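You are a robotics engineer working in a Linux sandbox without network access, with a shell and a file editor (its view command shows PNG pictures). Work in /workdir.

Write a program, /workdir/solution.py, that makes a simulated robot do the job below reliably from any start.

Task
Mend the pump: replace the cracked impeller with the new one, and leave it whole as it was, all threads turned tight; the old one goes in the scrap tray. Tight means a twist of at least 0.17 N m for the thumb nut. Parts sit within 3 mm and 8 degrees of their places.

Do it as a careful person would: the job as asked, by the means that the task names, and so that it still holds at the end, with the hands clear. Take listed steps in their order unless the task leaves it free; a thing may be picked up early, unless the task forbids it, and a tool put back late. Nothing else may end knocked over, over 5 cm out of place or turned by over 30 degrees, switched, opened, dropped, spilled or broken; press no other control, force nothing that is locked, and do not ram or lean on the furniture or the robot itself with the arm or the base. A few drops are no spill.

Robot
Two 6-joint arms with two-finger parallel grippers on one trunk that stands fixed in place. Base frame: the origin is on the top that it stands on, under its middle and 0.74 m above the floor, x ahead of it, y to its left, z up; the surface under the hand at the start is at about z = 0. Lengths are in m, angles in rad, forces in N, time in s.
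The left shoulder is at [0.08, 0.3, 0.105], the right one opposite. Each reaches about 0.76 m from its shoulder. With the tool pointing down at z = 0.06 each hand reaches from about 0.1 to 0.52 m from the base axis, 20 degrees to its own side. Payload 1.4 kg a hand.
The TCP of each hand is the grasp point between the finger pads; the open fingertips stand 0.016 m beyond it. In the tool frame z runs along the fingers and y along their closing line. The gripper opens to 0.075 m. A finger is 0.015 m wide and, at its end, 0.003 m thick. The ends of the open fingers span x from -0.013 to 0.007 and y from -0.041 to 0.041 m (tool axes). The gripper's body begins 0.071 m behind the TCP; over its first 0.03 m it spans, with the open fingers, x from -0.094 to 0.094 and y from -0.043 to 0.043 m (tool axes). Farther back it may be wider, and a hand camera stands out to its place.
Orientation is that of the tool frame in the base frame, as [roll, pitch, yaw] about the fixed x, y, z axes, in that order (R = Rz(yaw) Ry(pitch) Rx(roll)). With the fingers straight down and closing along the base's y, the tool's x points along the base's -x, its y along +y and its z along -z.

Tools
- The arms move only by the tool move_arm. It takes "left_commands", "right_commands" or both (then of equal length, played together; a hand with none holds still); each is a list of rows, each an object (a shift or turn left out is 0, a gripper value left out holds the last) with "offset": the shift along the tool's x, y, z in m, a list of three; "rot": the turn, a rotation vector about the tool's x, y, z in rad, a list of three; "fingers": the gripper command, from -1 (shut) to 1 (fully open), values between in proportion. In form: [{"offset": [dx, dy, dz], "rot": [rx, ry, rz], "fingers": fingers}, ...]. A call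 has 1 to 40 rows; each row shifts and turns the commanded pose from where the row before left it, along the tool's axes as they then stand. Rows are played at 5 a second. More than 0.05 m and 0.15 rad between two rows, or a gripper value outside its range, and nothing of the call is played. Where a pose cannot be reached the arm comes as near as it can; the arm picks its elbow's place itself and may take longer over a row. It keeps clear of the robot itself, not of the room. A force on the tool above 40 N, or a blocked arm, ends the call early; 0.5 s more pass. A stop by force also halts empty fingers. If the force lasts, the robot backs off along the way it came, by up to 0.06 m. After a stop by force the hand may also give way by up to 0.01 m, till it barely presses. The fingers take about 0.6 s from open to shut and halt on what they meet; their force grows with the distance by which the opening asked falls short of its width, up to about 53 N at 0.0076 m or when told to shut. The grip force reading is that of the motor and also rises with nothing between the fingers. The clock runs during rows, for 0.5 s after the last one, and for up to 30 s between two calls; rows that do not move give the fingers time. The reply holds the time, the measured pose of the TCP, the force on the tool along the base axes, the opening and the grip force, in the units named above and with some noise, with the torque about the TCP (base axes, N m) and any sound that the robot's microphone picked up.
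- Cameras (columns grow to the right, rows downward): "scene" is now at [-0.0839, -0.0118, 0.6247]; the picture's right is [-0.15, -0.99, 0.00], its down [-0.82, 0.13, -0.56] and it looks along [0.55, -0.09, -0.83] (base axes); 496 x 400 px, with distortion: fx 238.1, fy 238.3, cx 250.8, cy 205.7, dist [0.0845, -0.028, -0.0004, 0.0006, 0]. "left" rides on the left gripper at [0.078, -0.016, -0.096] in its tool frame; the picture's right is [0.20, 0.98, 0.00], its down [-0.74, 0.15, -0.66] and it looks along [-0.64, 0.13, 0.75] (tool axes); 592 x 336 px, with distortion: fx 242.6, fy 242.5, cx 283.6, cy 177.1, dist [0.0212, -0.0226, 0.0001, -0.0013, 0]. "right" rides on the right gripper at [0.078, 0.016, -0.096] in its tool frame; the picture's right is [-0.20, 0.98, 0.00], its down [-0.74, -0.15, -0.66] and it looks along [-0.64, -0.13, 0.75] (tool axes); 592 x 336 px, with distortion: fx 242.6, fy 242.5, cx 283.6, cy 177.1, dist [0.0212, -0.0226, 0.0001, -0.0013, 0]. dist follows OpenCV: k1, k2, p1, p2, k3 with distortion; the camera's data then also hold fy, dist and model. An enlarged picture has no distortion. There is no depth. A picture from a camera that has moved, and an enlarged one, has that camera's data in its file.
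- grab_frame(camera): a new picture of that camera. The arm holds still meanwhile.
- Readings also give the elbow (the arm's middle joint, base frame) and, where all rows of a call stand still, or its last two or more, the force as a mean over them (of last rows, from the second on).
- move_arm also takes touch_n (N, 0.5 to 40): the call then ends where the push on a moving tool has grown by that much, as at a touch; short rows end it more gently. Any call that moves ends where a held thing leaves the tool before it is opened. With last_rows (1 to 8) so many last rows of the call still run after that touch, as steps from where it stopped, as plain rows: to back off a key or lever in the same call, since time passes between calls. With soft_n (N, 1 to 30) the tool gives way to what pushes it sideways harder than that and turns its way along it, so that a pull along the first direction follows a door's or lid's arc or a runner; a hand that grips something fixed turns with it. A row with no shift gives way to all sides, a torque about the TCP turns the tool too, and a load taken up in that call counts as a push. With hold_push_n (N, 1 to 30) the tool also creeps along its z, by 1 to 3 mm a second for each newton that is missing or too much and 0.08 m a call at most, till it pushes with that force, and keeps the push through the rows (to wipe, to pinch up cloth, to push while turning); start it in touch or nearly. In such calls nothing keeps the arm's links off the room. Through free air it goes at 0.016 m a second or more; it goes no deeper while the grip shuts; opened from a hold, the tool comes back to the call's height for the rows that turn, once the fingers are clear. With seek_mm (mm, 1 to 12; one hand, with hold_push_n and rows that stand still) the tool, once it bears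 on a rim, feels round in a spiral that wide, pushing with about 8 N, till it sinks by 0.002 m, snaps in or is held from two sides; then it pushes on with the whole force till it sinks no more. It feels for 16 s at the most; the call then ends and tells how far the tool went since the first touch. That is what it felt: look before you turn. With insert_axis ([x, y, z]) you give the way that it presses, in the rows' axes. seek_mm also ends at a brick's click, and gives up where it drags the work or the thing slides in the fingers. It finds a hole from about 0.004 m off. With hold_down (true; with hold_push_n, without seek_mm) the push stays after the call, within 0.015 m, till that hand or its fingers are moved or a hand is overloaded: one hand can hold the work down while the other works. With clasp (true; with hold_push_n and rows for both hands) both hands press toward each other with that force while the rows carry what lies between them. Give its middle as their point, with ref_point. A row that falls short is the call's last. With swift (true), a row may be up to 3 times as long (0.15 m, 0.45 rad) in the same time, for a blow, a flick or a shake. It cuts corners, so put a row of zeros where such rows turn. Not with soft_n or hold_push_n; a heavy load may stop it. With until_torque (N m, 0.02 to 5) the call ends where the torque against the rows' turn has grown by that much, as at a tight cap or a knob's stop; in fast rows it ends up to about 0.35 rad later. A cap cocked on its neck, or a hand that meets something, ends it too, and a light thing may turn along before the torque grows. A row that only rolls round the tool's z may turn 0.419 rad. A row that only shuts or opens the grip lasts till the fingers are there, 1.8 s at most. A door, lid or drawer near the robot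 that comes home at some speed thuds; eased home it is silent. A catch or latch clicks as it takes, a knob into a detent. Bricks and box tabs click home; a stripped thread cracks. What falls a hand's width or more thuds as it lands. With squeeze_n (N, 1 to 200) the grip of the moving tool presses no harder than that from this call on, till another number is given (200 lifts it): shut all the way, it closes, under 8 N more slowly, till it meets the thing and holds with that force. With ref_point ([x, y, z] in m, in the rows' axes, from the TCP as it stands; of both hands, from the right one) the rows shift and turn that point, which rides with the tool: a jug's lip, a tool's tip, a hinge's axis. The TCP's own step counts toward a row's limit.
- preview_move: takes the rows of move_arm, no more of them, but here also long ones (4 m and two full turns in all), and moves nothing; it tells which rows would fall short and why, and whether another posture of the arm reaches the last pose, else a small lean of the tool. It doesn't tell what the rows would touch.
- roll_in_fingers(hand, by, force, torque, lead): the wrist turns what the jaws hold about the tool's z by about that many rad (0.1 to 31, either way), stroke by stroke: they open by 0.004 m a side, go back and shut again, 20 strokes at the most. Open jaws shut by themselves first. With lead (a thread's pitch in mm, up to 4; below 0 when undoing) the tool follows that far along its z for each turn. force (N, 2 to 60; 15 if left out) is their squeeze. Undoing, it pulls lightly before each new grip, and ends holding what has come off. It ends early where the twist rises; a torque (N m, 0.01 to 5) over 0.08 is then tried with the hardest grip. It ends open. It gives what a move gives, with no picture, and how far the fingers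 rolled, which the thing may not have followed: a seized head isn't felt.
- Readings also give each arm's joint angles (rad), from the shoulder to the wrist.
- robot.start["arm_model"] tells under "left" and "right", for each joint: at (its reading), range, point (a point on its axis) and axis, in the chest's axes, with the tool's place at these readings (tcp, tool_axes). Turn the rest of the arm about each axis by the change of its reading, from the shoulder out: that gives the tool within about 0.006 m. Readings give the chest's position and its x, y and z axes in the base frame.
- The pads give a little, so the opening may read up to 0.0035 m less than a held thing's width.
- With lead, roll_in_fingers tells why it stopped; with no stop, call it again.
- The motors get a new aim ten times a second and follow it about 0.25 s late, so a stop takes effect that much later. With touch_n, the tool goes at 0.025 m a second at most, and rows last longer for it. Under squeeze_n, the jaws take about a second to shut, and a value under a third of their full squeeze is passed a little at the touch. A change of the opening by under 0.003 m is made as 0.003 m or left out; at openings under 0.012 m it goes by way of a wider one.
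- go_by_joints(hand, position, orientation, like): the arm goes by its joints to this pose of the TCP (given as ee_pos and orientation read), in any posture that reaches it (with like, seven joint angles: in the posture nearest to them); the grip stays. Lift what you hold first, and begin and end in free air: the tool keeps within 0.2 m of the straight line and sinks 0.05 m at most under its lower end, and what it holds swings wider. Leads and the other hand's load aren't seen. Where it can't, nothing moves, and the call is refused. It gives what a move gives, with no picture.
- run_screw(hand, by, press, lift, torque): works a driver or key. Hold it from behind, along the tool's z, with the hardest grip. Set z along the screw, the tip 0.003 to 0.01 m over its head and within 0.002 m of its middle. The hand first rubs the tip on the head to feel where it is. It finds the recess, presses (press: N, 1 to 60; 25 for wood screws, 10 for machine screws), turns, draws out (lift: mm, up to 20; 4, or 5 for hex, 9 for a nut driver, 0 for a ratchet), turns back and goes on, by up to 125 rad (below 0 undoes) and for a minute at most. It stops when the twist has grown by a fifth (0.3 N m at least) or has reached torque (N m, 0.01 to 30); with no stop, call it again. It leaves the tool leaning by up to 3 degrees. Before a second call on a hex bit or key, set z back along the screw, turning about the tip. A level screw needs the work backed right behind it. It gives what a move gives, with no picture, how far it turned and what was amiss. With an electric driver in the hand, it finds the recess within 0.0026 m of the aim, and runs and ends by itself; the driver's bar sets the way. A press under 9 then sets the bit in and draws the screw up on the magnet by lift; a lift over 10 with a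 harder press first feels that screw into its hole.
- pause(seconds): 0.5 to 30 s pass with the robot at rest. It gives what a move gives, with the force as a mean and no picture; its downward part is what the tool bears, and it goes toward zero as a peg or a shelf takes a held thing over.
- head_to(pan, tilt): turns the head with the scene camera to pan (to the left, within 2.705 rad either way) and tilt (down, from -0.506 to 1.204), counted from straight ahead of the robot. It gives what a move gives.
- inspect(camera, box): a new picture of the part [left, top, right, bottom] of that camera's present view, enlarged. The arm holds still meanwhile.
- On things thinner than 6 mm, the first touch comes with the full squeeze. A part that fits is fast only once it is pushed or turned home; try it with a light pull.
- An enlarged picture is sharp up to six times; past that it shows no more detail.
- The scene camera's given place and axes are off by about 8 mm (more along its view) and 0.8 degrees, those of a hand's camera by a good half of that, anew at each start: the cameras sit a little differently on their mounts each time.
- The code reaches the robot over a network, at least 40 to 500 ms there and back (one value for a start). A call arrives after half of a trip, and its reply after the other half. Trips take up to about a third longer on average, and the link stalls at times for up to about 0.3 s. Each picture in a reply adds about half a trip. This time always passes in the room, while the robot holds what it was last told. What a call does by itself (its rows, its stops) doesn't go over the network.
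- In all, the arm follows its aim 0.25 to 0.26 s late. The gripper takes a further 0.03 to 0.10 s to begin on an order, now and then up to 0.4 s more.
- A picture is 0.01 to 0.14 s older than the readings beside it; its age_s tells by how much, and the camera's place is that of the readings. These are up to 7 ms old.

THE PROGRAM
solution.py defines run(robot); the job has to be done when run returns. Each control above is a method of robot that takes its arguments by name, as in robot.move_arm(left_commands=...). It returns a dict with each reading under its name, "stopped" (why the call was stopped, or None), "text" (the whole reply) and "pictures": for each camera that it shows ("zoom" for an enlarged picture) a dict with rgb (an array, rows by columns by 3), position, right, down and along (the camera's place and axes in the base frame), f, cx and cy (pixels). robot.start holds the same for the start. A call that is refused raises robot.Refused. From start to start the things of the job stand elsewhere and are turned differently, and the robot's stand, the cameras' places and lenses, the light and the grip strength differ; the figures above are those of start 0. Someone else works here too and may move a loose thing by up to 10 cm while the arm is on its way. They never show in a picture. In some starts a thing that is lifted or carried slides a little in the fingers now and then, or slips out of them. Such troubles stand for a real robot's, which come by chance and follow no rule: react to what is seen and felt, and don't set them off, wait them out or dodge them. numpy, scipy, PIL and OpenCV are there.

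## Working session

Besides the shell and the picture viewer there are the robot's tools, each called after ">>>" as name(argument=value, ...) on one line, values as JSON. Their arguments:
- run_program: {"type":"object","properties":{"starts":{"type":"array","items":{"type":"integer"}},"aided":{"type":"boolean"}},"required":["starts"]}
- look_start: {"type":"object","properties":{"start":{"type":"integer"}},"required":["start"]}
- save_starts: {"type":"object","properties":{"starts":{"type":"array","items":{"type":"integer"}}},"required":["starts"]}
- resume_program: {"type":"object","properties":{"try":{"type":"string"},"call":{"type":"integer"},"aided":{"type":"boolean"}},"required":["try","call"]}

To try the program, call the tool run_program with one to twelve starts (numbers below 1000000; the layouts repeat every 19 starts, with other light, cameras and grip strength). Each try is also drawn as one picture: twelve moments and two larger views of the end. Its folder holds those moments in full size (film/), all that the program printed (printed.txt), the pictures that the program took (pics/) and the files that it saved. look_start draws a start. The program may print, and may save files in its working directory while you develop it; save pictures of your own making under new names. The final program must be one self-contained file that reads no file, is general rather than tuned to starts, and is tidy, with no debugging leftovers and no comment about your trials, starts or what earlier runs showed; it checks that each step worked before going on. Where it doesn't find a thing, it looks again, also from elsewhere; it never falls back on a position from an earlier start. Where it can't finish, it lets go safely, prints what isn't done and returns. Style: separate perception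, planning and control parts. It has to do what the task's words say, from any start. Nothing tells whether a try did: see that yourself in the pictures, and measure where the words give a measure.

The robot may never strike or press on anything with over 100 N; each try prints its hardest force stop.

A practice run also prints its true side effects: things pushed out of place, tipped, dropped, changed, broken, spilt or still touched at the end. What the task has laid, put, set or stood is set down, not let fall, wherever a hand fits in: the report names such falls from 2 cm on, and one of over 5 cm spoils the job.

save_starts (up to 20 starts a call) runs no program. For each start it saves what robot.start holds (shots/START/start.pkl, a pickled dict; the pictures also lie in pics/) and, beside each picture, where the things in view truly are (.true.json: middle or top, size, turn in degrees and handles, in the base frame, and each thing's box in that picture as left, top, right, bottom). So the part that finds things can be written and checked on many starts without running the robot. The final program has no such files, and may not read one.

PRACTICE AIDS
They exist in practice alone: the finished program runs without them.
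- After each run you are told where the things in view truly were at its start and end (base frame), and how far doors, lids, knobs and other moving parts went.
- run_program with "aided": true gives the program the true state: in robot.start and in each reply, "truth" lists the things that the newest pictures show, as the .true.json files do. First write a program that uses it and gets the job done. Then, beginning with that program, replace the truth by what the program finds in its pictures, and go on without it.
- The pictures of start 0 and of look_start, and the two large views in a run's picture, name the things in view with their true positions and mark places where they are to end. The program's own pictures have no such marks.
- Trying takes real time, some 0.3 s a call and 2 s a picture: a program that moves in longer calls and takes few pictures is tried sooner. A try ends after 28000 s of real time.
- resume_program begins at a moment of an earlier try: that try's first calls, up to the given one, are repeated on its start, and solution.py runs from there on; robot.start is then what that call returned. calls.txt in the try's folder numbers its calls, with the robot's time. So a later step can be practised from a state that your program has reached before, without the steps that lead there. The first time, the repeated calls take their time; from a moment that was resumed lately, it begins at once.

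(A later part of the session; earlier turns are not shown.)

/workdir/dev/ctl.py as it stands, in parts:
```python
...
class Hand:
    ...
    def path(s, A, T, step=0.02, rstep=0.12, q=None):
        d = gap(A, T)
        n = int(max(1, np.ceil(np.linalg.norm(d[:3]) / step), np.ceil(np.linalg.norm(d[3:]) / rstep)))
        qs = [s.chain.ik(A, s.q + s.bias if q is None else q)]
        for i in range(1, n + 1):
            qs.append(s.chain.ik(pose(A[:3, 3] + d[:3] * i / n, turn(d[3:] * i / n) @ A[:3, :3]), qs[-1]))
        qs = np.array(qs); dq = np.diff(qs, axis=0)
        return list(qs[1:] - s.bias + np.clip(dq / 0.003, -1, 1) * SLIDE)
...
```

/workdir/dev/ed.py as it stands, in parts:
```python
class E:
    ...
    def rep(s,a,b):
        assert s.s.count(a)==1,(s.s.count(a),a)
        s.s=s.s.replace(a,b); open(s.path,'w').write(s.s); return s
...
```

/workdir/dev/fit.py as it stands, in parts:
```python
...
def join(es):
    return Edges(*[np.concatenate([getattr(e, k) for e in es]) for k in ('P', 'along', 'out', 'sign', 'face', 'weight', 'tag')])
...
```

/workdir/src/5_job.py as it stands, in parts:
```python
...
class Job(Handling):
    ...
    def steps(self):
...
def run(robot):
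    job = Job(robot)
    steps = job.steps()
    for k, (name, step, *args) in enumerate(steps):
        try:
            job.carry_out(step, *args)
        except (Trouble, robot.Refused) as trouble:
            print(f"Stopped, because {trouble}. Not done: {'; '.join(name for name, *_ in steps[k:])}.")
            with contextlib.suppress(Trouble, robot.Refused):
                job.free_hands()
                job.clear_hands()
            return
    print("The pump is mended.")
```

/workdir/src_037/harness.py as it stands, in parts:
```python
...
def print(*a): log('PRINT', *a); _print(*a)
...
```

```bash
cd /workdir; sed -n 1,420p src/5_job.py
```

```text
# ======================================================================================
# The bench: what is where, and how to find out
# ======================================================================================

class Bench:
    """The pump's pose defines the frame in which the arms, once calibrated on it, and all things stand."""

    def __init__(self, robot):
        self.head, self.arms = Head(robot), [Arm(robot, side) for side in ("left", "right")]
        self.nuts = [Nut(f"thumb nut {k + 1}", stud) for k, stud in enumerate(STUDS)]
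        self.cover, self.tray = Cover("cover"), Tray("scrap tray")
        self.old, self.new = OldImpeller("cracked impeller"), NewImpeller("new impeller", fitted=False)
        self.parts = self.nuts + [self.cover, self.old, self.new]
        self.pump = self.leaflet = None

    def other(self, arm):
        return self.arms[arm is self.arms[0]]

    def in_pump(self, part, z):
        """A part's pose on its axis in the pump, turned as it was built in."""
        return self.pump @ placed(*part.axis[:2], z, VANE_ANGLE * isinstance(part, Impeller))

    def standing(self):
        """The parts whose places are known and which are not in a hand."""
        held = [arm.holds for arm in self.arms]
        return [part for part in self.parts if part.pose is not None and part not in held]

    def pump_shape(self, leave_out=None):
        """The pump as it stands now; a part that is being worked on only hides what is behind it."""
        closed = self.cover.fitted or self.cover.pose is None or leave_out is self.cover
        shape = board_shape() if closed else board_shape() + flange_shape()
        for nut in self.nuts:
            if not nut.fitted and nut is not leave_out:
                shape += stud_shape(COVER_TOP if closed else FLANGE).mapped(shift=nut.axis)
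        for part in self.parts:
            if part.fitted:
                height = part.seat if part.pose is None else part.pose[2, 3]
                seated = part.seated.mapped(shift=part.axis + height * UP)
                if part is leave_out or isinstance(part, Impeller):
                    seated = Shape(posts=seated.posts)
                shape += seated.loosened() if part is self.cover else seated
        return shape

    def pump_blocks(self):
        """The board, the hose stubs, the body and the flange."""
        return [Block.standing(self.pump, BOARD_TOP + 0.002, BOARD_HALF),
                Block.standing(self.pump, 0.062, (0.014, 0.087)),
                Block.standing(self.pump, 0.06, radius=0.04),
                Block.standing(raised(self.pump, 0.058), 0.014, radius=0.05)]

    def blocks(self, arm, leave_out=(), pump=True):
        """What an arm has to keep clear of: the leaflet, the other hand at home, the robot, the tray and the parts."""
        found = [Block(self.leaflet @ turned([0, LEAFLET_LEAN, 0]) @ pose((0.05, 0, 0.15)), (0.05, 0.21, 0.15)),
                 Block(backed(self.other(arm).home, 0.13), (0.1, 0.055, 0.15)),
                 Block.standing(np.eye(4), 1.0, radius=0.05)]
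        found += [Block.standing(placed(*each.chain.foot[:2]), 0.15, radius=0.07) for each in self.arms]
        if self.tray.pose is not None:
            for axis, side in itertools.product(np.eye(2), (1, -1)):
                wall_pose = self.tray.pose @ placed(*side * axis * (TRAY_HALF - 0.002))
                found.append(Block.standing(wall_pose, TRAY_TOP, TRAY_HALF * (1 - axis) + 0.002))
        if pump:
            found += self.pump_blocks()
            found += [Block.standing(self.pump @ pose(stud), STUD_TIP, radius=0.005) for stud in STUDS]
        for part in self.standing():
            if part not in leave_out and (pump or not part.fitted):
                found += [Block.standing(part.pose, top, radius=radius) for radius, _, top in part.tiers]
        return found

    def ground(self, spots):
        """Points of the table, lifted onto the tray's floor, the pump's board or the pump where they are under it."""
        local = apply(inverse(self.pump), spots)[..., :2]
        heights = BOARD_TOP * np.all(np.abs(local) < BOARD_HALF, axis=-1)
        heights[np.linalg.norm(local, axis=-1) < 0.05] = COVER_TOP if self.cover.fitted else FLANGE
        if self.tray.pose is not None:
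            heights[self.tray.contains(spots)] = TRAY_FLOOR
        return spots + heights[..., None] * UP

    def past_others(self, view, thing, T):
        """The view with all left out that is in front of a thing at pose T."""
        solids = [apply(self.pump, solid) for solid in pump_solids()]
        solids += [solid for part in self.standing() if part is not thing for solid in part.solids(part.pose)]
        middle = thing.middle(T)

        def in_front(solid):
            nearer = apart(view.pose, pose(solid.mean(0))) < apart(view.pose, pose(middle))
            return solid[:, 2].min() > middle[2] or nearer and solid[:, 2].max() > middle[2]
        return view.covering(filter(in_front, solids))

    def old_in_tray(self):
        middle = self.old.middle(self.old.pose)
        return self.tray.contains(ring(0.02, 0, 8) + middle).all() and middle[2] < TRAY_TOP + 0.004

    # ---- looking from the head

    def find_pump(self):
        """Finds the leaflet, whose drawings would mislead, and then the pump; levels the head's camera on it."""
        stray = (0.03, 0.03, 0.015, 0.014, 0.014)
        for view in self.head.glances():
            guess, = sweep_grid(view, leaflet_shape(), grid(TABLE, 0.012), np.radians(np.arange(-60, 61, 4)), 1)
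            leaflet = locate(view, leaflet_shape(), guess, 0.015, spread=(0.02, 0.02, 0.008, 0.014, 0.014, 0.1)).pose
            for guess in blobs(view.covering([apply(leaflet, LEAFLET)]), YELLOW, grid(TABLE, 0.00625), COVER_TOP, 3):
                zoom = self.head.look(apply(guess, drum(0.12, 0, 0.06)))
                cover = locate(zoom, cover_shape(), raised(guess, FLANGE), 0.04, 0.01, spread=stray + (1e-3,))
                fit = locate(zoom, self.pump_shape(), raised(cover.pose, -FLANGE), 0.003,
                             yaws=np.radians(np.arange(0, 360, 5)), spread=stray + (30,))
                if fit.support > 0.4:
                    self.pump = self.head.level(fit.pose)
                    view.pose = view.pose @ self.head.mount
                    leaflet = placed(*leaflet[:2, 3], 0, heading(leaflet[:3, 0]))
                    self.leaflet = locate(view, leaflet_shape(), leaflet, 0.03,
                                          spread=(0.03, 0.03, 0.002, 0.004, 0.004, 0.1)).pose
                    return
        raise Trouble("the pump cannot be found")

    # ---- looking from either camera

    def landmarks(self, thing, afar):
        """The solids of all that could be taken for a thing but is known to be something else."""
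        solids = [apply(self.leaflet, LEAFLET), drum(0.06, 0, 0.1)]
        if afar:
            solids.append(apply(self.pump, drum(0.05, SEAT, FLANGE)))
        solids += [box((0.045, 0.11), 0, 0.01) + arm.chain.foot * (1, 1, 0) for arm in self.arms]
        return solids + [solid for part in self.standing() if part is not thing
                         for solid in part.solids(part.pose) if afar or np.ptp(solid[:, 2]) > 0.0045]

    def believable(self, thing, fit):
        """Whether a search may take a fit for the thing: it has to be better where one has misled before."""
        misled = sum(apart(fit.pose, decoy) < 0.012 for decoy in thing.decoys)
        possible = clearance(thing.middle(fit.pose), self.pump_blocks()) > 0
        return possible and fit.support > thing.convincing + 0.15 * min(misled, 2)

    def spot(self, camera, thing, area):
        """Looks for a thing in an area; tells whether it is found."""
        afar = camera is self.head
        known = self.landmarks(thing, afar)

        def look(points):
            view = camera.look(points).covering(known)
            return view if afar else camera.past_load(view)
        overview = look(grid(area, 0.02))
        for guess in thing.candidates(overview, area, np.array if thing is self.tray else self.ground):
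            if unit(overview.pose[:3, 3] - guess[:3, 3])[2] > 0.45:
                view = self.past_others(look(thing.bounds(guess, 0.035)), thing, guess)
                fit = thing.recognise(view, guess[:3, 3], (0.03, 0.0005, 0.004) if afar else (0.03, 0.01, 0.06))
                if self.believable(thing, fit):
                    thing.pose = fit.pose
                    return True
        return False

    # ---- looking from a hand

    def sight_pump(self, arm, leave_out=None, span=0.006):
        """Calibrates an arm on the pump where it stands; gives the picture with its camera put right."""
        strays = [solid for part in self.standing() if not part.fitted and part is not leave_out
                  for solid in part.solids(part.pose)]
        for span in (span, 0.02, 0.04):
            rings = [ring(0.061 + span, 0.06), ring(0.046 + span, 0.1)]
            if self.cover in (arm.holds, leave_out):
                rings.append(ring(0.1, BOARD_TOP))
            view = arm.look(apply(self.pump, np.vstack(rings)))
            fit = locate(arm.past_load(view).covering(strays), self.pump_shape(leave_out), self.pump, span,
                         0.6 * span * (span > 0.01), spread=arm.uncertainty(self.pump, span))
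            if fit.support > 0.45 and fit.count > (40 if span > 0.01 else 15):
                arm.correct(self.pump @ inverse(fit.pose) @ arm.pose)
                view.pose = arm.pose @ arm.mount
                return view
        raise Trouble("the pump was not recognised from the hand")

    def gauge(self, arm, part, span=0.004):
        """Measures how high a part stands on its axis in the pump; tells whether it is on that axis."""
        guess = pose(self.in_pump(part, part.pose[2, 3])[:3, 3], levelled(part.pose)[:3, :3])
        fit = locate(self.sight_pump(arm, part), part.seated, guess, span,
                     spread=(0.0003, 0.0003, 1.5 * span, 0.005, 0.005, 0.1 if isinstance(part, Impeller) else 1e-3))
        convincing = fit.support > (0.35 if isinstance(part, Nut) else 0.65)
        if not convincing or apart(fit.pose, guess) > 0.003 or fit.pose[2, 3] < part.seat - 0.003:
            return False
        part.pose = pose(self.in_pump(part, fit.pose[2, 3])[:3, 3], levelled(fit.pose)[:3, :3])
        return True

    def regard(self, arm, thing, span, any_turn=False):
        """Measures a standing thing from close by; tells whether it is, or is hidden, about where it was."""
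        view = arm.look(thing.bounds(thing.pose, span + 0.008 + thing.upset * thing.surround))
        view = self.past_others(arm.past_load(view), thing, thing.pose)
        if thing.share_shown(view, thing.pose) < 0.3:
            return True
        spread = (0.02, 0.003, 0.01)
        fit = thing.measure(view, thing.pose, span, spread, any_turn)
        there = fit.support > (0.3 if tipped(thing.pose) else 0.45)
        if thing.upset:
            fit = thing.recognise(view, self.ground(thing.middle(thing.pose)[None] * (1, 1, 0))[0], spread, [fit])
        if fit.support > 0.45:
            thing.pose = thing.turned_like(fit.pose, thing.pose)
        return there or fit.support > 0.45

    def regard_grip(self, arm, view=None):
        """Measures how the held part sits in the fingers."""
        part = arm.holds
        guess = arm.pose @ part.grip
        squash = (part.grip[1, :3], min((arm.opening + 0.0011) / part.width, 1)) if part.soft else None
        view = view or arm.look(part.bounds(guess, 0.015))
        for span, tilt in ((0.003, 0.03), (0.012, 0.15)):
            fit = part.measure(view, guess, span, (span, span, tilt), squash=squash)
            if fit.support > 0.55:
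                part.grip = inverse(arm.pose) @ fit.pose
                return

    def sight_load(self, arm):
        """Measures the held part against the pump; where it hides the pump, the last calibration stands."""
        view = None
        with contextlib.suppress(Trouble):
            view = self.sight_pump(arm)
        self.regard_grip(arm, view)


# ======================================================================================
# Handling: moving about, searching, picking, placing and mating
# ======================================================================================

VIEWING_HEIGHT = 0.14


def around(spot, reach=0.14):
    return spot[:2] - reach, spot[:2] + reach


def flat_on_table(T):
    return T[2, 3] < 0.008 and lean(T) < 0.1


class Handling(Bench):
    def __init__(self, robot):
        super().__init__(robot)
        self.away, self.uneven = [], []  # the arm that is not at home; blocks where a part did not come to lie flat

    # ---- moving about

    def load_points(self, arm):
        points = hand_points(arm.opening)
        return np.vstack([points, arm.holds.bounds(arm.holds.grip)]) if arm.holds else points

    def travel(self, arm, goal, opening=None, leave_out=()):
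        """Takes an arm to a tool pose over everything in between; the other arm makes way first."""
        self.go_home(self.other(arm))
        self.away = [arm]
        points = self.load_points(arm)
        if opening is not None:
            points = np.vstack([points, hand_points(opening)])
        arm.resync()
        if not arm.glide(*route(arm.chain, arm.q, goal, points, self.blocks(arm, leave_out)), opening=opening):
            raise Trouble(f"the {arm.side} arm is blocked")

    def go_home(self, arm):
        if arm in self.away:
            self.travel(arm, arm.home)
            self.away = []

    def clear_hands(self):
        for arm in self.arms:
            self.go_home(arm)

    def arm_for(self, *positions):
        """The arm that reaches these positions most easily."""
        def cost(arm, position):
            reaching = best_grasp(arm.chain, position, 0.01, hand_points(0.04), self.blocks(arm)[:1])[1]
            return reaching + np.linalg.norm(position - arm.chain.foot)
        return min(self.arms, key=lambda arm: sum(cost(arm, position) for position in positions))

    def meet_pump(self, arm):
        """An arm's first look at the pump, from a safe distance."""
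        if not arm.find_camera():
            raise Trouble(f"the fingers were not recognised in the {arm.side} camera")
        centre = self.pump[:3, 3]
        for aside, height in ((0.04, 0.145), (0.08, 0.135), (0.01, 0.16)):
            spot = centre + aside * unit((arm.chain.foot - centre) * (1, 1, 0)) + height * UP
            self.travel(arm, best_grasp(arm.chain, spot, 0, hand_points(WIDEST), self.blocks(arm))[0])
            with contextlib.suppress(Trouble):
                self.sight_pump(arm, span=0.035)
                return self.sight_pump(arm)
        raise Trouble(f"the pump was not recognised from the {arm.side} hand")

    # ---- searching

    def hand_views(self, near):
        """Choices of tool poses for each further look, with the spot looked at: over the table and round the pump."""
        centre, yaws = self.pump[:3, 3], np.arange(12) * np.pi / 6
        places = grid(((0.17, -0.3), (0.45, 0.31)), 0.12).reshape(-1, 3)
        places = sorted(places, key=lambda place: np.linalg.norm(place - near))
        table = [([pointing_down(place + VIEWING_HEIGHT * UP, yaw) for yaw in yaws], place) for place in places[:9]]
        pump = [([pointing_down(centre + VIEWING_HEIGHT * UP, yaw) @ pose((0.05, 0, 0))], centre) for yaw in yaws[::2]]
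        return table[:2] + pump + table[2:]

    def lookouts(self, near, arm):
        """Brings the cameras to one view after another; yields each with the area it shows."""
        if arm:
            yield arm, around(near, 0.2)
        self.clear_hands()
        yield self.head, around(near) if arm else TABLE
        views = self.hand_views(near)
        for choices, place in views:
            plans = {each: best_pose(each.chain, choices, 0, self.load_points(each), self.blocks(each))
                     for each in self.arms}
            arm = min(plans, key=lambda each: plans[each][1] + (each not in self.away))
            if plans[arm][1] < 20:
                self.travel(arm, plans[arm][0])
                yield arm, around(place)
        self.clear_hands()
        for _ in self.head.glances():
            for _, place in views[::4]:
                yield self.head, around(place)

    def on_its_axis(self, arm, part):
        """Looks whether a lost part sits on its axis in the pump, as when it has fallen back."""
        last, part.pose, part.fitted = levelled(part.pose), None, False
        above = self.in_pump(part, VIEWING_HEIGHT)[:3, 3]
        self.travel(arm, best_grasp(arm.chain, above, 0, hand_points(WIDEST), self.blocks(arm))[0], WIDEST)
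        part.pose = pose(self.in_pump(part, (part.seat + part.entry) / 2)[:3, 3], last[:3, :3])
        with contextlib.suppress(Trouble):
            if self.gauge(arm, part, 0.014):
                part.fitted = part.pose[2, 3] < part.entry - part.bite
                return True
        return False

    def search(self, thing, arm=None):
        """Finds a thing whose place is not known; arm is the one that has just missed it."""
        last = self.pump if thing.pose is None else thing.pose
        if isinstance(thing, Part) and arm and self.on_its_axis(arm, thing):
            return
        thing.pose, thing.upset = None, arm is not None
        if not any(self.spot(camera, thing, area) for camera, area in self.lookouts(last[:3, 3], arm)):
            raise Trouble(f"the {thing.name} cannot be found")
        thing.pose = thing.turned_like(thing.pose, last)

    # ---- picking and placing

    def close_on(self, arm, part, squeeze=None):
        """Shuts the fingers on a part; tells whether they met it."""
        arm.shut(squeeze or part.squeeze)
        if not part.least_width < arm.opening < part.width + 0.003:
            return False
        if part.period is None and not tipped(part.pose):
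            part.pose = placed(*apply(part.pose, part.waist * UP) - part.waist * UP, tool_yaw(arm.pose))
        arm.holds, part.grip = part, inverse(arm.pose) @ part.pose
        part.grip[1, 3] = -part.grip[1, 2] * part.waist
        return True

    def grip(self, arm, part, goal, opening, squeeze=None):
        """Lowers the open fingers round a part that stands under them and shuts them; else backs off."""
        above = backed(goal, part.headroom + 0.004)
        if np.linalg.norm(gap(arm.pose, above)[:3]) > 0.004:
            arm.move(above, opening=opening)
        arm.settle(arm.chain, above, (0.0018, 0.0018, 0.005, 0.02, 0.02, 0.05), tries=4)
        if arm.move(goal, 0.006) and arm.pose[2, 3] < goal[2, 3] + 0.01:
            arm.settle(arm.chain, goal, (0.0025, 0.0025, 0.002, 0.02, 0.02, 0.05), tries=3)
        if abs(arm.pose[2, 3] - goal[2, 3]) < 0.004 and self.close_on(arm, part, squeeze):
            return True
        self.release(arm, part, opening)
        return False

    def release(self, arm, part, opening=None):
        """Opens the fingers round a part and rises from it."""
        arm.let_go(opening or part.open_width)
        arm.move(raised(arm.chain.upright(arm.pose), part.headroom + 0.012), 0.012)

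    def take_from_pump(self, arm, part, roll, opening, squeeze=None):
        """Grips a part that sits in the pump."""
        goal = arm.chain.tool_at(part.grasp_point(), roll)
        self.travel(arm, raised(goal, part.headroom + 0.01), opening)
        for _ in range(3):
            self.sight_pump(arm)
            if self.grip(arm, part, goal, opening, squeeze):
                return
        raise Lost(part, arm, "could not be gripped")

    def plan_grasp(self, arm, part, extra=lambda T: 0.0):
        """The best tool pose for gripping a loose part, and its cost; extra is a further cost of each pose."""
        blocks, failed = self.blocks(arm, [part]), [T for side, T in part.failed_grasps if side == arm.side]

        def cost(T):
            repeated = sum(np.linalg.norm(gap(T, before)[3:]) < 0.35 for before in failed)
            return extra(T) + awkwardness(T, part, blocks) + min(2 * len(failed), 16) + 6 * min(repeated, 3)
        return best_pose(arm.chain, grasps(arm.chain, part), 0.04, hand_points(part.open_width), blocks, cost)

    def approach(self, arm, part, extra):
        """Brings the open fingers in two steps to just short of a loose part, looking at it; gives the grasp."""
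        for length, span in ((0.04, 0.02), (part.headroom + 0.008, 0.005)):
            goal, cost = self.plan_grasp(arm, part, extra)
            if cost - extra(goal) > 45:
                raise Lost(part, arm, "is seen where it cannot be gripped")
            self.travel(arm, backed(goal, length), part.open_width, [part] * (span < 0.01))
            if not self.regard(arm, part, span, any_turn=span > 0.01):
                raise Lost(part, arm, "is no longer where it stood")
        return min(grasps(arm.chain, part), key=lambda T: np.linalg.norm(gap(T, goal)))

    def pick_up(self, arm, part, extra=lambda T: 0.0):
        """Grips a loose part and lifts it a little."""
        part.decoys.append(part.pose)
        for _ in range(3):
            goal = self.approach(arm, part, extra)
            if self.grip(arm, part, goal, part.open_width):
                part.decoys, part.failed_grasps = [], []
                arm.move(backed(arm.pose, 0.015))
                return
            part.failed_grasps.append((arm.side, goal))
        raise Lost(part, arm, "could not be picked up")

    def fetch(self, arm, part, extra=lambda T: 0.0):
        """Picks a part up with the tool pointing straight down."""
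        self.put_aside(arm, part)
        self.pick_up(arm, part, lambda T: extra(T) + 100 * leaning(T))
        if tipped(part.pose):
            raise Trouble(f"the {part.name} was not standing upright")

    def resting_place(self, part, arms):
        """A free place on the table, near the pump and in easy reach of these arms."""
        spots = grid(((0.15, -0.33), (0.45, 0.34)), 0.015).reshape(-1, 3)
        blocks = self.blocks(arms[0], [part]) + self.uneven
        room = np.min([block.distance(spots + 0.002 * UP) for block in blocks], axis=0) - part.radius
        offset = spots - self.pump[:3, 3]
```

```bash
cd /workdir; sed -n 420,750p src/5_job.py
```

```text
        offset = spots - self.pump[:3, 3]
        costs = np.linalg.norm(offset, axis=1) + 0.3 * offset[:, 0].clip(0)
        costs += 2 * (0.045 - room).clip(0) + 20 * (0.02 - room).clip(0) + self.tray.contains(spots)
        for arm in arms:
            reach = np.linalg.norm((spots - arm.chain.foot)[:, :2], axis=1)
            costs += 3 * (0.2 - reach).clip(0) + 3 * (reach - 0.38).clip(0)

        def full_cost(k):
            position, points = spots[k] + part.hold_at * UP, hand_points(part.open_width)
            plans = [best_grasp(arm.chain, position, 0.04, points, self.blocks(arm, [part])) for arm in arms]
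            return costs[k] + 0.05 * sum(cost for _, cost in plans)
        return spots[min(np.argsort(costs)[:12], key=full_cost)]

    def carry_over(self, arm, spot, height):
        """Brings the held part to a height above a spot; gives the pose in which it would rest there.

        A part that stays tipped is turned so that the tool can lean the other way for the next grip."""
        part = arm.holds
        tilt, surroundings = righting(part), (0.04, hand_points(part.open_width), self.blocks(arm))
        choices = [arm.chain.tool_at(spot + part.hold_at * UP, roll) @ tilt for roll in ROLLS]
        choices = [part.resting(spot, (tool @ part.grip)[:3, :3]) @ inverse(part.grip) for tool in choices]

        def next_grip(T):
            return 0.5 * grasp_cost(arm.chain, T @ inverse(tilt @ tilt), *surroundings) if tipped(T @ part.grip) else 0
        tool, _ = best_pose(arm.chain, choices, *surroundings, next_grip)
        self.travel(arm, raised(tool, height))
        return tool @ part.grip

    def set_down(self, arm, spot):
        """Stands the held part on a spot, feeling for the surface, and sees that it stays there."""
        part = arm.holds
        goal = self.carry_over(arm, spot, 0.02)
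        self.regard_grip(arm)
        arm.move(raised(goal, 0.004) @ inverse(part.grip), 0.006)
        arm.slide(arm.chain.carrying(part.grip), raised(goal, -0.012), most_force=4)
        T = arm.pose @ part.grip
        self.release(arm, part)
        part.pose = part.resting(np.r_[part.middle(T)[:2], spot[2]], levelled(T)[:3, :3])
        there = self.regard(arm, part, 0.008)
        if not tipped(T) and not (there and flat_on_table(part.pose)):
            self.uneven.append(Block.standing(pose(spot), 0.016, radius=part.radius))
        if not there:
            raise Lost(part, arm, "does not stand where it was put")

    def put_aside(self, arm, part):
        """Leaves a loose part where this arm can take it; unless it is scrap, upright on the table and in the open."""
        for _ in range(6):
            carrier = arm
            if not arm.holds:
                plans = {each: self.plan_grasp(each, part) for each in self.arms}
                carrier = min(plans, key=lambda each: plans[each][1] - 5 * (each is arm))
                handy = flat_on_table(part.pose) and not leaning(plans[arm][0])
                if carrier is arm and (handy or part.scrap):
                    return
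                self.pick_up(carrier, part)
            self.set_down(carrier, self.resting_place(part, [arm] + [carrier] * (carrier is not arm)))
            if part.scrap or flat_on_table(part.pose):
                return
        raise Trouble(f"the {part.name} will not stand upright")

    def free_hands(self):
        """Lets go of whatever is held, where it is safe to, and rises clear."""
        for arm in self.away:
            if arm.holds and not arm.holds.fitted:
                self.put_aside(arm, arm.holds)
            else:
                arm.let_go(max(arm.opening, NUT_OPENING))
                arm.move(raised(arm.pose, 0.025), 0.012)

    # ---- mating

    def hover(self, arm, aim):
        """Holds the part where a dip of the shoulder will bring it to the aim, as the camera confirms."""
        part = arm.holds
        tolerance = np.array([0.0008, 0.0008, 0.002, 0.02, 0.02, part.turn_play])
        for looks in range(5):
            self.sight_load(arm)
            chain = arm.chain.carrying(part.grip)
            q = chain.solve(aim, arm.q)
            q[SHOULDER] += 0.0055 / chain.pose_and_jacobian(q)[1][2, SHOULDER]
            miss = gap(chain.pose(arm.q), chain.pose(q))
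            if looks == 4 or max(np.hypot(*miss[:2]) / tolerance[0], *np.abs(miss / tolerance)) < 1.4:
                return chain
            if np.linalg.norm(miss[:3]) > 0.005 or abs(miss[5]) > 0.05 + part.turn_play:
                arm.move(chain.pose(q) @ inverse(part.grip), 0.005)
            arm.settle(chain, chain.pose(q), tolerance, tries=5)

    def press_home(self, arm):
        """Pushes the held part straight down as far as it goes."""
        part = arm.holds
        chain = arm.chain.carrying(part.grip)
        now = levelled(chain.pose(arm.q))
        arm.slide(chain, raised(now, part.seat - 0.012 - now[2, 3]), part.push)

    def mate(self, arm, contact):
        """Brings the held part to the pose where it meets the pump, feels for the fit and pushes it on.

        A part that stays on top is at a known height, which shows how far along its line of sight the
        camera misplaces it; the next aim allows for that."""
        part, error = arm.holds, np.zeros(3)
        self.travel(arm, raised(contact, 0.012) @ inverse(part.grip) @ pose((-0.03 * (part is self.cover), 0, 0)))
        for _ in range(5):
            chain = self.hover(arm, pose(error) @ contact)
            entry = part.entry + error[2]
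            arm.dip(chain, chain.pose(arm.q)[2, 3] - entry + 0.005, force=1.5)
            arm.shut(FIRM)
            if chain.pose(arm.q)[2, 3] > entry - part.bite and not part.soft:
                arm.seek(max(part.push / 2, 3))
            self.press_home(arm)
            if chain.pose(arm.q)[2, 3] > entry - part.bite - 0.005:
                self.sight_load(arm)
            now = levelled(arm.pose @ part.grip)
            if now[2, 3] < entry - part.bite and apart(now, contact) < 0.004:
                part.fitted, part.pose = True, pose(self.in_pump(part, now[2, 3])[:3, 3], now[:3, :3])
                return
            sight = now[:3, 3] - (arm.pose @ arm.mount)[:3, 3]
            if abs(now[2, 3] - part.entry) < 0.005:
                error = sight / sight[2] * np.clip(now[2, 3] - part.entry, -0.003, 0.003)
            arm.slide(chain, raised(now, part.entry + 0.009 - now[2, 3]), part.push + 4)
            arm.shut(part.squeeze)
        raise Trouble(f"the {part.name} would not go on")


# ======================================================================================
# The job
# ======================================================================================

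LEAD = 0.001 / (2 * np.pi)  # of the studs' thread, per radian
THREAD_START = 0.082        # height of a nut's foot where its thread takes
TIGHT, TWIST = 0.17, 0.29   # N m: the twist that is asked for, and the twist aimed at
NUT_OPENING = 0.034


class Job(Handling):
    """Each step starts from what is known at the time, so that it can be taken up again after a mishap."""

    def __init__(self, robot):
        super().__init__(robot)
        self.worker, self.drags = None, [0.07]

    def survey(self):
        self.find_pump()
        for part in self.nuts + [self.cover, self.old]:
            part.pose = self.in_pump(part, part.seat)
        self.worker = min(self.arms, key=lambda arm: np.linalg.norm(arm.chain.foot - self.pump[:3, 3]))
        for arm in self.arms:
            self.meet_pump(arm)
        self.search(self.tray)
        self.search(self.new)

    # ---- the thumb nuts

    def nut_rolls(self, arm, nut):
        position = self.in_pump(nut, COVER_TOP + 0.003 + nut.hold_at)[:3, 3]
        low, high = stroke_range(arm.chain, position, 0.012, hand_points(NUT_OPENING), self.blocks(arm, pump=False))
        if high - low < 0.5:
            raise Trouble(f"there is no room to turn the {nut.name}")
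        return low, high

    def wind(self, arm, nut, roll, push=0.0):
        """Turns a gripped nut until the tool has this roll, following its thread."""
        start = arm.chain.roll_of(arm.pose)
        centre = np.r_[nut.pose[:2, 3], arm.pose[2, 3]]
        poses = arm.chain.sweep(arm.chain.tool_at(centre, start),
                                arm.chain.tool_at(centre + ((roll - start) * LEAD - push) * UP, roll), turn_pace=0.38)
        arm.play(arm.led(arm.chain.follow(poses, arm.q)), rest=0)
        angle = wrap(arm.chain.roll_of(arm.pose) - roll) + roll - start
        nut.pose = raised(nut.pose, angle * LEAD)
        return angle

    def regrip(self, arm, nut, roll, trim, look, squeeze=FIRM):
        """Opens the fingers, swings them back round a nut and shuts them; trim learns what the swing misses by."""
        arm.holds = None
        goal = arm.chain.tool_at(nut.grasp_point(), roll)
        start = arm.chain.tool_at(nut.grasp_point(), arm.chain.roll_of(arm.pose))
        poses = arm.chain.sweep(start, pose(trim) @ goal, turn_pace=0.38)
        arm.play([arm.q, NUT_OPENING] + arm.led(arm.chain.follow(poses, arm.q)), rest=0)
        trim[:] = np.clip(trim + 0.5 * gap(arm.pose, goal)[:3], -0.003, 0.003)
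        for _ in range(2):
            if look:
                self.gauge(arm, nut)
            goal = arm.chain.tool_at(nut.grasp_point(), roll)
            arm.settle(arm.chain, goal, (0.0025, 0.0025, 0.0025, 0.025, 0.025, 0.1), tries=3)
            if self.close_on(arm, nut, squeeze):
                return
            arm.let_go(NUT_OPENING)
            look = True
        raise Lost(nut, arm, "could not be gripped")

    def lifts_off(self, arm, roll):
        """Pulls lightly on a gripped nut; tells whether it has left its stud."""
        height = arm.pose[2, 3]
        upright = arm.chain.tool_at(arm.pose[:3, 3], roll)
        arm.move(raised(upright, 0.007))
        if arm.pose[2, 3] > height + 0.0015:
            arm.slide(arm.chain, raised(upright, 0.011), most_force=7)
            if arm.pose[2, 3] > height + 0.007:
                return True
            arm.move(upright)
        return False

    def unscrew(self, nut):
        arm = self.worker
        if nut.fitted:
            low, high = self.nut_rolls(arm, nut)
            self.take_from_pump(arm, nut, low, NUT_OPENING)
            trim, undone = np.zeros(3), 0.0
            for strokes in itertools.count():
                undone += self.wind(arm, nut, high)
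                if nut.pose[2, 3] > THREAD_START - 0.0003 and self.lifts_off(arm, high):
                    break
                if undone > 12 * 2 * np.pi or strokes > 80:
                    raise Trouble(f"the {nut.name} does not come off")
                self.regrip(arm, nut, low, trim, look=strokes % 4 == 0)
            nut.fitted = False
        self.put_aside(arm, nut)

    def twist(self, arm):
        """The twist on a nut that is being turned on: the reading, less the arm's own drag in free strokes."""
        return arm.twist - np.clip(np.median(self.drags), 0.04, 0.12)

    def screw_on(self, nut):
        arm = self.worker
        low, high = self.nut_rolls(arm, nut)
        if nut.fitted:
            self.take_from_pump(arm, nut, high, NUT_OPENING, SLIPPING)
        else:
            self.fetch(arm, nut)
            contact = self.in_pump(nut, nut.entry)[:3, 3]
            self.mate(arm, placed(*contact, tool_yaw(arm.chain.tool_at(contact, min(high, MOST_ROLL - 0.25)))))
            if nut.pose[2, 3] < nut.seat - 0.002:
                arm.slide(arm.chain, raised(arm.pose, 0.022), most_force=7)
                nut.fitted, nut.upset = False, True
                raise Trouble(f"the {nut.name} slides down its stud, as if the wrong way up")
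        trim = np.zeros(3)
        for strokes in range(int(14 * 2 * np.pi / (high - low))):
            left, starting = (nut.pose[2, 3] - nut.seat) / LEAD, nut.pose[2, 3] > THREAD_START - 0.001
            self.wind(arm, nut, np.clip(high - left, low, high), push=0.002 * starting)
            if left < high - low or self.twist(arm) > 0.08 and nut.pose[2, 3] < nut.seat + 0.0025:
                return self.release(arm, nut, NUT_OPENING)
            self.drags.append(arm.twist)
            self.regrip(arm, nut, high, trim, starting or strokes % 3 == 0 or left < 2 * (high - low), SLIPPING)
        raise Trouble(f"the {nut.name} does not run down its stud")

    def turn_tight(self, arm, nut, high, low, twists):
        """Turns a nut on in small steps; tells whether the twist got well above tight."""
        centre, roll = np.r_[nut.pose[:2, 3], arm.pose[2, 3]], high
        while roll > low:
            roll = max(roll - (0.06 if max(twists[-3:]) > 0.08 else 0.18), low)
            arm.play(arm.led([arm.chain.solve(arm.chain.tool_at(centre, roll), arm.q)]), rest=2)
            twists.append(self.twist(arm))
            slipping = sum(twist > 1.2 * TIGHT for twist in twists) >= 10
            if min(twists[-1], twists[-2] + 0.07) >= TWIST or slipping:
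                return True
        return False

    def tighten(self, nut):
        arm = self.worker
        low, high = self.nut_rolls(arm, nut)
        self.take_from_pump(arm, nut, high, NUT_OPENING)
        twists = [0.1]  # the nut may be down already, so the first steps are small
        for _ in range(8):
            if self.turn_tight(arm, nut, high, low, twists):
                self.release(arm, nut, NUT_OPENING)
                self.gauge(arm, nut)
                if nut.pose[2, 3] > nut.seat + 0.0035:
                    raise Trouble(f"the {nut.name} is not down on the cover")
                return
            self.regrip(arm, nut, high, np.zeros(3), look=True)
        raise Trouble(f"the {nut.name} does not get tight")

    # ---- the cover and the impellers

    def take_by_the_middle(self, arm, part):
        above = self.in_pump(part, part.entry + part.hold_at)[:3, 3]
        tool, _ = best_grasp(arm.chain, above, 0.016, hand_points(part.open_width), self.blocks(arm, pump=False))
        self.take_from_pump(arm, part, arm.chain.roll_of(tool), part.open_width)

    def draw_out(self, arm, part, most_force):
        self.take_by_the_middle(arm, part)
        chain = arm.chain.carrying(part.grip)
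        arm.slide(chain, raised(part.pose, part.entry + 0.006 - part.pose[2, 3]), most_force)
        if chain.pose(arm.q)[2, 3] < part.entry:
            raise Trouble(f"the {part.name} is stuck")
        part.fitted = False

    def take_off_cover(self):
        if self.cover.fitted:
            self.draw_out(self.worker, self.cover, 20)
        self.put_aside(self.worker, self.cover)

    def scrap_old(self):
        arm = self.arm_for(self.old.grasp_point() + 0.03 * UP, self.tray.pose[:3, 3] + 0.06 * UP)
        if self.old.fitted:
            self.draw_out(arm, self.old, 33)
        elif self.old_in_tray() and self.plan_grasp(arm, self.old)[1] > 20:
            return
        else:
            self.put_aside(arm, self.old)
            self.pick_up(arm, self.old)
        for _ in range(3):
            self.carry_over(arm, self.tray.pose[:3, 3], TRAY_TOP + 0.018)
            if self.regard(arm, self.tray, 0.02):
                break
            self.search(self.tray, arm)
        self.set_down(arm, self.tray.pose[:3, 3] * (1, 1, 0) + TRAY_FLOOR * UP)
        if not self.regard(arm, self.tray, 0.01):
            raise Lost(self.tray, arm, "is no longer where it stood")
        if not self.old_in_tray():
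            raise Trouble(f"the {self.old.name} is not in the tray")

    def best_entry(self, arm, part, grip):
        """The cost of the best pose in which a part with this grip can meet the pump, and that pose."""
        points, blocks, choices = hand_points(part.open_width), self.blocks(arm, pump=False), []
        for yaw in np.arange(0, 2 * np.pi - 0.01, part.period):
            contact = self.in_pump(part, part.entry) @ placed(0, 0, 0, yaw)
            tool = raised(contact, 0.005) @ inverse(grip)
            cost = 100 * max(abs(arm.chain.roll_of(tool)) - MOST_ROLL + 0.15, 0) + 8 * (part is self.cover and yaw > 0)
            cost += grasp_cost(arm.chain, tool, 0.01, points, blocks) if cost < 20 else 1e3
            choices.append((cost, contact))
        return min(choices, key=lambda choice: choice[0])

    def install(self, arm, part):
        """Fits a part and sees that it is home."""
        if part.fitted:
            self.take_by_the_middle(arm, part)
            arm.shut(FIRM)
            self.press_home(arm)
            part.pose = levelled(arm.pose @ part.grip)
        else:
            self.fetch(arm, part, lambda T: self.best_entry(arm, part, inverse(T) @ levelled(part.pose))[0])
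```

```bash
cd /workdir; cat src/4_control.py; cat mk.py
```

```text
# ======================================================================================
# Control: one soft arm with its gripper and camera
# ======================================================================================

STIFFNESS = np.array([80, 80, 80, 10, 10, 10.0])                   # N m per rad of lag
STICKING = np.array([0.008, 0.016, 0.013, 0.009, 0.010, 0.011])    # lag at which a joint breaks loose
SLIDING = np.array([0.005, 0.010, 0.007, 0.005, 0.007, 0.007])     # lag while it slides
SCATTER = np.array([0.003, 0.0035, 0.004, 0.0035, 0.0025, 0.003])  # how far a small step strays
JOINT_SETS = [np.array(chosen) for chosen in itertools.product((False, True), repeat=6) if any(chosen)]
WIDEST = 0.075


class Arm:
    """Commands are kept as joint angles, so the lag behind them tells the load on each joint."""

    def __init__(self, robot, side):
        start = robot.start
        self.robot, self.side = robot, side
        self.motors = Chain(start["arm_model"][side], pose(start["chest position"], np.transpose(start["chest axes"])))
        self.chain = self.motors
        self.errors = np.zeros(9)
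        self.doubt = np.diag(np.square([0.02] * 3 + [0.04] * 3 + [0.015, 0.015, 0.02]))
        self.read(start)
        self.home, self.command, self.sent, self.holds = self.pose, None, None, None
        self.lens = View(start["pictures"][side])
        self.mount = inverse(self.pose) @ self.lens.pose

    @property
    def pose(self):
        return self.chain.pose(self.q)

    def read(self, reply):
        def reading(name):
            return reply[f"{self.side}_{name}"]
        T = pose(reading("ee_pos"), Rotation.from_euler("xyz", reading("orientation")).as_matrix())
        self.q = self.motors.solve(T, np.array(reading("joint angles"))[self.motors.joints], margin=-0.1)
        self.opening, self.twist = reading("opening"), reading("wrist_torque")[2]

    def resync(self):
        """Makes the command known by sending the arm to where it stands."""
        q = np.clip(self.q, self.motors.low + 0.005, self.motors.high - 0.005)
        T = self.motors.pose(q)
        try:
            self.read(self.robot.go_by_joints(hand=self.side, position=T[:3, 3].tolist(),
                                              orientation=Rotation.from_matrix(T[:3, :3]).as_euler("xyz").tolist()))
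        except self.robot.Refused:
            pass
        self.command = self.sent = q

    def play(self, steps, rest=1, **options):
        """Plays joint commands and, given as plain numbers, openings of the fingers."""
        if self.command is None:
            self.resync()
        rows, swift = [], False
        sag = self.straining(self.chain, self.holds.weight if self.holds else 0)
        for step in steps:
            if np.isscalar(step):
                rows.append({"fingers": float(np.clip(2 * step / WIDEST - 1, -1, 1))})
                continue
            self.command, step = step, np.clip(step + sag, self.motors.low + 0.004, self.motors.high - 0.004)
            size = gap(self.motors.pose(self.sent), self.motors.pose(step))
            pieces = int(max(np.linalg.norm(size[:3]) / 0.12, np.linalg.norm(size[3:]) / 0.44)) + 1
            swift |= np.linalg.norm(size[:3]) > 0.048 or np.linalg.norm(size[3:]) > 0.145
            for q in np.linspace(self.sent, step, pieces + 1)[1:]:
                move = gap(np.eye(4), inverse(self.motors.pose(self.sent)) @ self.motors.pose(q))
                rows.append({"offset": move[:3].tolist(), "rot": move[3:].tolist()})
                self.sent = q
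        rows += [{} for _ in range(rest)]
        stopped = None
        while rows and not stopped:
            reply = self.robot.move_arm(**{f"{self.side}_commands": rows[:40]}, swift=bool(swift), **options)
            self.read(reply)
            rows, stopped = rows[40:], reply["stopped"]
        if stopped:
            self.resync()
        if self.holds and self.opening < self.holds.least_width:
            part, self.holds = self.holds, None
            part.pose = levelled(self.pose @ part.grip)
            raise Lost(part, self, "slipped out of the fingers")
        return not stopped

    def led(self, path, start=None):
        """Commands that run ahead of a joint path by as much as friction makes the joints trail."""
        way, commands = np.zeros(6), []
        for before, q in zip([self.q if start is None else start, *path], path):
            way = np.clip(way + (q - before) / 0.004, -1, 1)
            commands.append(q + way * SLIDING)
        return commands

    def straining(self, chain, force=0.0, twist=0.0):
        """The lag at which the joints exert an upward force and a twist about the vertical."""
        return chain.pose_and_jacobian(self.q)[1].T @ (0, 0, force, 0, 0, twist) / STIFFNESS

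    def glide(self, *legs, opening=None):
        """Moves through legs of tool poses, with a short halt at each corner."""
        poses = [T for leg in legs for T in leg + leg[-1:]]
        return self.play([opening] * (opening is not None) + self.led(self.chain.follow(poses, self.q)), rest=0)

    def move(self, goal, pace=0.008, opening=None):
        return self.glide(self.chain.sweep(self.pose, goal, pace, 0.2), opening=opening)

    def settle(self, chain, goal, tolerance, tries=10):
        """Nudges as few joints as it takes until the chain's end is within tolerance of the goal."""
        goal = chain.pose(chain.solve(goal, self.q))
        for attempt in range(tries + 1):
            T, J = chain.pose_and_jacobian(self.q)
            miss, J = gap(T, goal) / tolerance, J / np.array(tolerance)[:, None]
            if max(np.hypot(*miss[:2]), *np.abs(miss[2:])) < 1:
                return True
            if attempt == tries:
                return False
            options, leeway = [], ((chain.low + 0.015 - self.q).clip(None, 0), (chain.high - 0.015 - self.q).clip(0))
            for chosen in JOINT_SETS:
                step = np.zeros(6)
                step[chosen] = np.linalg.lstsq(J[:, chosen], miss, rcond=None)[0]
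                step = np.clip(step, *leeway)
                options.append((np.square(miss - J @ step).sum() + 0.6 * np.square(J * SCATTER * chosen).sum(), step))
            step = min(options, key=lambda option: option[0])[1]
            kick = np.sign(step) * np.maximum(np.abs(step) + SLIDING, 1.1 * STICKING)
            self.play([self.q + kick, self.q + step + np.sign(step) * SLIDING])

    def dip(self, chain, depth, force):
        """Lowers the chain's end by the shoulder alone, so that no other joint strays, and leans on it."""
        lever = chain.pose_and_jacobian(self.q)[1][2, SHOULDER]
        shoulder = np.eye(6)[SHOULDER]
        angle = -depth / lever - np.sign(lever) * SLIDING[SHOULDER] - force * lever / STIFFNESS[SHOULDER]
        self.play([self.q + shoulder * angle * share for share in np.linspace(0, 1, 6)])

    def slide(self, chain, goal, most_force, step=0.004):
        """Pushes or pulls the chain's end straight to the goal, harder while it is held back."""
        way, force = np.sign(goal[2, 3] - chain.pose(self.q)[2, 3]), 0.0
        for _ in range(40):
            left = way * (goal[2, 3] - chain.pose(self.q)[2, 3])
            if left < 0.001 or force > most_force:
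                break
            aim = chain.solve(raised(goal, -way * max(left - step, 0)), self.q)
            command = self.led([aim])[0] + self.straining(chain, way * force)
            self.play(list(np.linspace(self.command, command, 3)[1:]))
            gain = left - way * (goal[2, 3] - chain.pose(self.q)[2, 3])
            force = max(force + (3 if gain < 0.3 * min(step, left) else -1.5 if gain > 1.2 * step else 0), 0)
        self.relax()
        return left < 0.001

    def seek(self, force):
        """Feels round in a small spiral until the held part sinks in."""
        self.play([], rest=5, hold_push_n=force, seek_mm=4)
        self.resync()

    def relax(self):
        self.play([self.q], rest=0)

    def shut(self, squeeze):
        self.play([self.q, 0.0], rest=0, squeeze_n=squeeze)

    def let_go(self, opening):
        self.holds = None
        self.play([self.q, opening], rest=0)

    # ---- the hand's camera

    def picture(self, points):
        """A picture from the hand, enlarged on the given points."""
        self.lens.pose = self.pose @ self.mount
        view = View(self.robot.inspect(camera=self.side, box=frame_around(self.lens, points))["pictures"]["zoom"])
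        view.pose = self.lens.pose
        return view

    def look(self, points):
        """Such a picture with the fingers left out."""
        return self.picture(points).covering([apply(self.pose, corners) for corners in finger_solids(self.opening)])

    def past_load(self, view):
        return view.covering(self.holds.solids(self.pose @ self.holds.grip), 0.002) if self.holds else view

    def find_camera(self):
        """Finds where the camera truly sits on the hand, from the outline of the open fingers."""
        view = self.picture(apply(self.pose, list(itertools.product((-0.03, 0.02), (-0.058, 0.058), (-0.01, 0.02)))))
        shape = finger_shape(self.opening, self.mount[:3, 3])
        fit = locate(view, shape, self.pose, span=0.012, depth=0.016, spread=(0.01,) * 3 + (0.007,) * 3)
        if fit.support > 0.5:
            self.mount = inverse(fit.pose) @ view.pose
        return fit.support > 0.5

    def uncertainty(self, T, sloppiness):
        """The covariance, in its own frame, of a fixed thing's pose as the hand sees it."""
        tool, J = self.chain.pose_and_jacobian(self.q)
        J = np.r_[J[:3] + np.cross(J[3:].T, T[:3, 3] - tool[:3, 3]).T, J[3:]]
        J = np.r_[T[:3, :3].T @ J[:3], T[:3, :3].T @ J[3:]]
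        return sloppiness ** 2 * (J @ J.T + np.diag(np.square([0.05] * 3 + [0.3] * 3)))

    def correct(self, true_pose):
        """Learns the joints' offsets and the foot's place from a sighting of the tool's true pose."""
        def foot_shift():
            return placed(*self.errors[6:8], 0, self.errors[8])
        T, J = self.motors.corrected(foot_shift(), self.errors[:6]).pose_and_jacobian(self.q)
        H = np.c_[J, np.eye(6)[:, :2], np.r_[np.cross(UP, T[:3, 3]), UP]]
        noise = 0.005 ** 2 * J @ J.T + np.diag(np.square([0.0005] * 3 + [0.005] * 3))
        self.doubt[:6, :6] += 0.002 ** 2 * np.eye(6)
        gain = self.doubt @ H.T @ np.linalg.inv(H @ self.doubt @ H.T + noise)
        self.errors = self.errors + gain @ gap(T, true_pose)
        self.doubt = self.doubt - gain @ H @ self.doubt
        true_angles = self.motors.corrected(foot_shift(), 0).solve(true_pose, self.q + self.errors[:6], margin=-0.5)
        self.chain = self.motors.corrected(foot_shift(), true_angles - self.q)


class Head:
    """The scene camera."""

    def __init__(self, robot):
        self.robot, self.mount = robot, np.eye(4)
        self.lens = View(robot.start["pictures"]["scene"])

    def look(self, points):
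        """A picture from the head, enlarged on the given points."""
        aimed = copy.copy(self.lens)
        aimed.pose = aimed.pose @ self.mount
        view = View(self.robot.inspect(camera="scene", box=frame_around(aimed, points))["pictures"]["zoom"])
        view.pose = view.pose @ self.mount
        return view

    def glances(self):
        """Whole pictures: first as the head stands, then turned to other parts of the table."""
        for aim in (None, (0.0, 1.0), (0.6, 1.0), (-0.6, 1.0), (0.0, 0.8)):
            if aim:
                self.robot.head_to(pan=aim[0], tilt=aim[1])
            self.lens = View(self.robot.grab_frame(camera="scene")["pictures"]["scene"])
            yield copy.copy(self.lens)

    def level(self, T):
        """Calibrates the camera on a thing seen at pose T that stands on the table; gives its pose after that."""
        camera = self.lens.pose @ self.mount
        tilt = levelled(T)[:3, :3] @ T[:3, :3].T
        fix = pose(camera[:3, 3] - tilt @ camera[:3, 3], tilt)
        fix = pose(-camera[:3, 2] * (fix @ T)[2, 3] / camera[2, 2]) @ fix
        self.mount = inverse(self.lens.pose) @ fix @ camera
        return fix @ T


def frame_around(view, points):
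    """The box of a camera's picture that holds the points."""
    pixels = view.project(points).reshape(-1, 2)
    low = np.clip(pixels.min(0), 0, view.size - 30)
    high = np.clip(pixels.max(0), low + 30, view.size)
    return [int(value) for value in (*low, *high)]

import sys,glob
src=''.join(open(f).read() for f in sorted(glob.glob('/workdir/src/[0-9]*.py')))
open('/workdir/dev/prog.py','w').write(src)
if len(sys.argv)>1:
    a=sys.argv[1]
    src+=open('/workdir/src/harness.py').read()+'\n'+(open(a).read() if a.endswith('.py') else 'def run(robot): drive(robot, %s)\n'%a)
open('/workdir/solution.py','w').write(src.rstrip('\n')+'\n')
compile(src,'solution.py','exec')
```

```bash
cd /workdir; python - <<'E'
import sys; sys.path.insert(0,'dev')
from ed import E
e=E('src/5_job.py')
e.rep('''        except (Trouble, robot.Refused) as trouble:
            print(f"Stopped, because {trouble}. Not done: {'; '.join(name for name, *_ in steps[k:])}.")
            with contextlib.suppress(Trouble, robot.Refused):
''','''        except Exception as trouble:  # whatever has gone wrong, nothing may stay in the hands
            print(f"Stopped: {trouble}. Not done: {'; '.join(name for name, *_ in steps[k:])}.")
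            with contextlib.suppress(Exception):
''')
E
tail -16 src/5_job.py; cat dev/ed.py; sed -n 60,122p src/harness.py
```

```text
                lost = trouble if isinstance(trouble, Lost) else None


def run(robot):
    job = Job(robot)
    steps = job.steps()
    for k, (name, step, *args) in enumerate(steps):
        try:
            job.carry_out(step, *args)
        except Exception as trouble:  # whatever has gone wrong, nothing may stay in the hands
            print(f"Stopped: {trouble}. Not done: {'; '.join(name for name, *_ in steps[k:])}.")
                job.free_hands()
                job.clear_hands()
            return
    print("The pump is mended.")
class E:
    def __init__(s,path): s.path='/workdir/'+path; s.s=open(s.path).read()
    def rep(s,a,b):
        assert s.s.count(a)==1,(s.s.count(a),a)
        s.s=s.s.replace(a,b); open(s.path,'w').write(s.s); return s
    def between(s,a,b,new):
        i=s.s.index(a); j=s.s.index(b,i) if b else len(s.s)
        s.s=s.s[:i]+new+s.s[j:]; open(s.path,'w').write(s.s); return s
    d = gap(s.pose, T); _correct(s, T)
    log('   corrected', mm(d[:3]), dg(d[3:]), 'bias', dg(s.errors[:6]), mm(s.errors[6:8]), dg(s.errors[8:]))
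Arm.correct = correct
_travel = Handling.travel
def travel(s, arm, *a, **k):
    if arm.holds:
        key = (arm.holds.name, 'in' if 'mate' in caller() else 'out')
        if key in DROP:
            s.go_home(s.other(arm)); DROP['now'] = DROP.pop(key), arm.holds.width
    return _travel(s, arm, *a, **k)
Handling.travel = travel
def posed(T): return '%s lean %.0f to %.0f' % (mm(T[:3, 3]), np.degrees(lean(T)), np.degrees(heading(T[:3, 2])))
_spot = Bench.spot
def spot(s, camera, thing, area):
    k = len(PICS); ok = _spot(s, camera, thing, area)
    top = max(range(k, len(PICS)), key=lambda i: PICS[i]['support'] * (PICS[i]['count'] > 30), default=None)
    log('FOUND' if ok else '   missed', getattr(camera, 'side', 'head'), top, top is not None and '%.2f' % PICS[top]['support'], posed(thing.pose) if ok else '')
    return ok
Bench.spot = spot
_regard = Bench.regard
def regard(s, arm, thing, *a, **k):
    n = len(PICS); ok = _regard(s, arm, thing, *a, **k)
    log('SEEN', arm.side[0], ok, n, '%.2f' % PICS[-1]['support'] if len(PICS) > n else 'hidden', posed(thing.pose))
    return ok
Bench.regard = regard
_close = Handling.close_on
def close_on(s, arm, part, *a):
    ok = _close(s, arm, part, *a)
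    if not part.fitted: log('GRASP', arm.side[0], ok, arm.opening, posed(arm.pose))
    return ok
Handling.close_on = close_on
def plan_drops(robot, names, ways, seed=0, chance=1.0):
    rng = np.random.default_rng(int(abs(robot.start['left_ee_pos'][2]) * 1e4 + robot.start['pictures']['scene']['f'] * 10) + seed)
    for n in names:
        for w in ways:
            f, c = rng.random(2)
            if c < chance: DROP[n, w] = 0.05 + 0.8 * f
NUTS = ['thumb nut %d' % k for k in (1, 2, 3)]
CLASSES = {c.__name__: c for c in (Job, Arm, Head, Nut, Cover, Tray, Impeller, OldImpeller, NewImpeller, Chain, Block, Shape, View)}
class Saver(pickle.Pickler):
    def persistent_id(s, o):
        if isinstance(o, Counted): return 'robot'
        if isinstance(o, type) and o.__name__ in CLASSES: return o.__name__
class Loader(pickle.Unpickler):
    def persistent_load(s, k): return s.robot if k == 'robot' else CLASSES[k]
def checkpoint(job, k):
    Saver(open('ck_%s.pkl' % k, 'wb')).dump((job, job.head.robot.n, None))
    log('CHECKPOINT', k, 'call', job.head.robot.n)
def restore(robot, path):
    l = Loader(open('/workdir/runs/' + path, 'rb')); l.robot = Counted(robot)
    job, l.robot.n, _ = l.load(); job.__dict__.setdefault('uneven', [])
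    return job
def drive(robot, ck=None, first=0, last=99, then=None):
    k = None
    job = restore(robot, ck) if ck else Job(Counted(robot))
    try:
        for k, (name, step, *args) in list(enumerate(job.steps()))[first:last + 1]:
            log('=== STEP', k, name); job.carry_out(step, *args); checkpoint(job, k)
        if then: then(job)
    except Exception:
        log(traceback.format_exc()); _print('step', k, traceback.format_exc()[-250:])
    finally:
        pickle.dump(PICS, open('fits.pkl', 'wb'))
```

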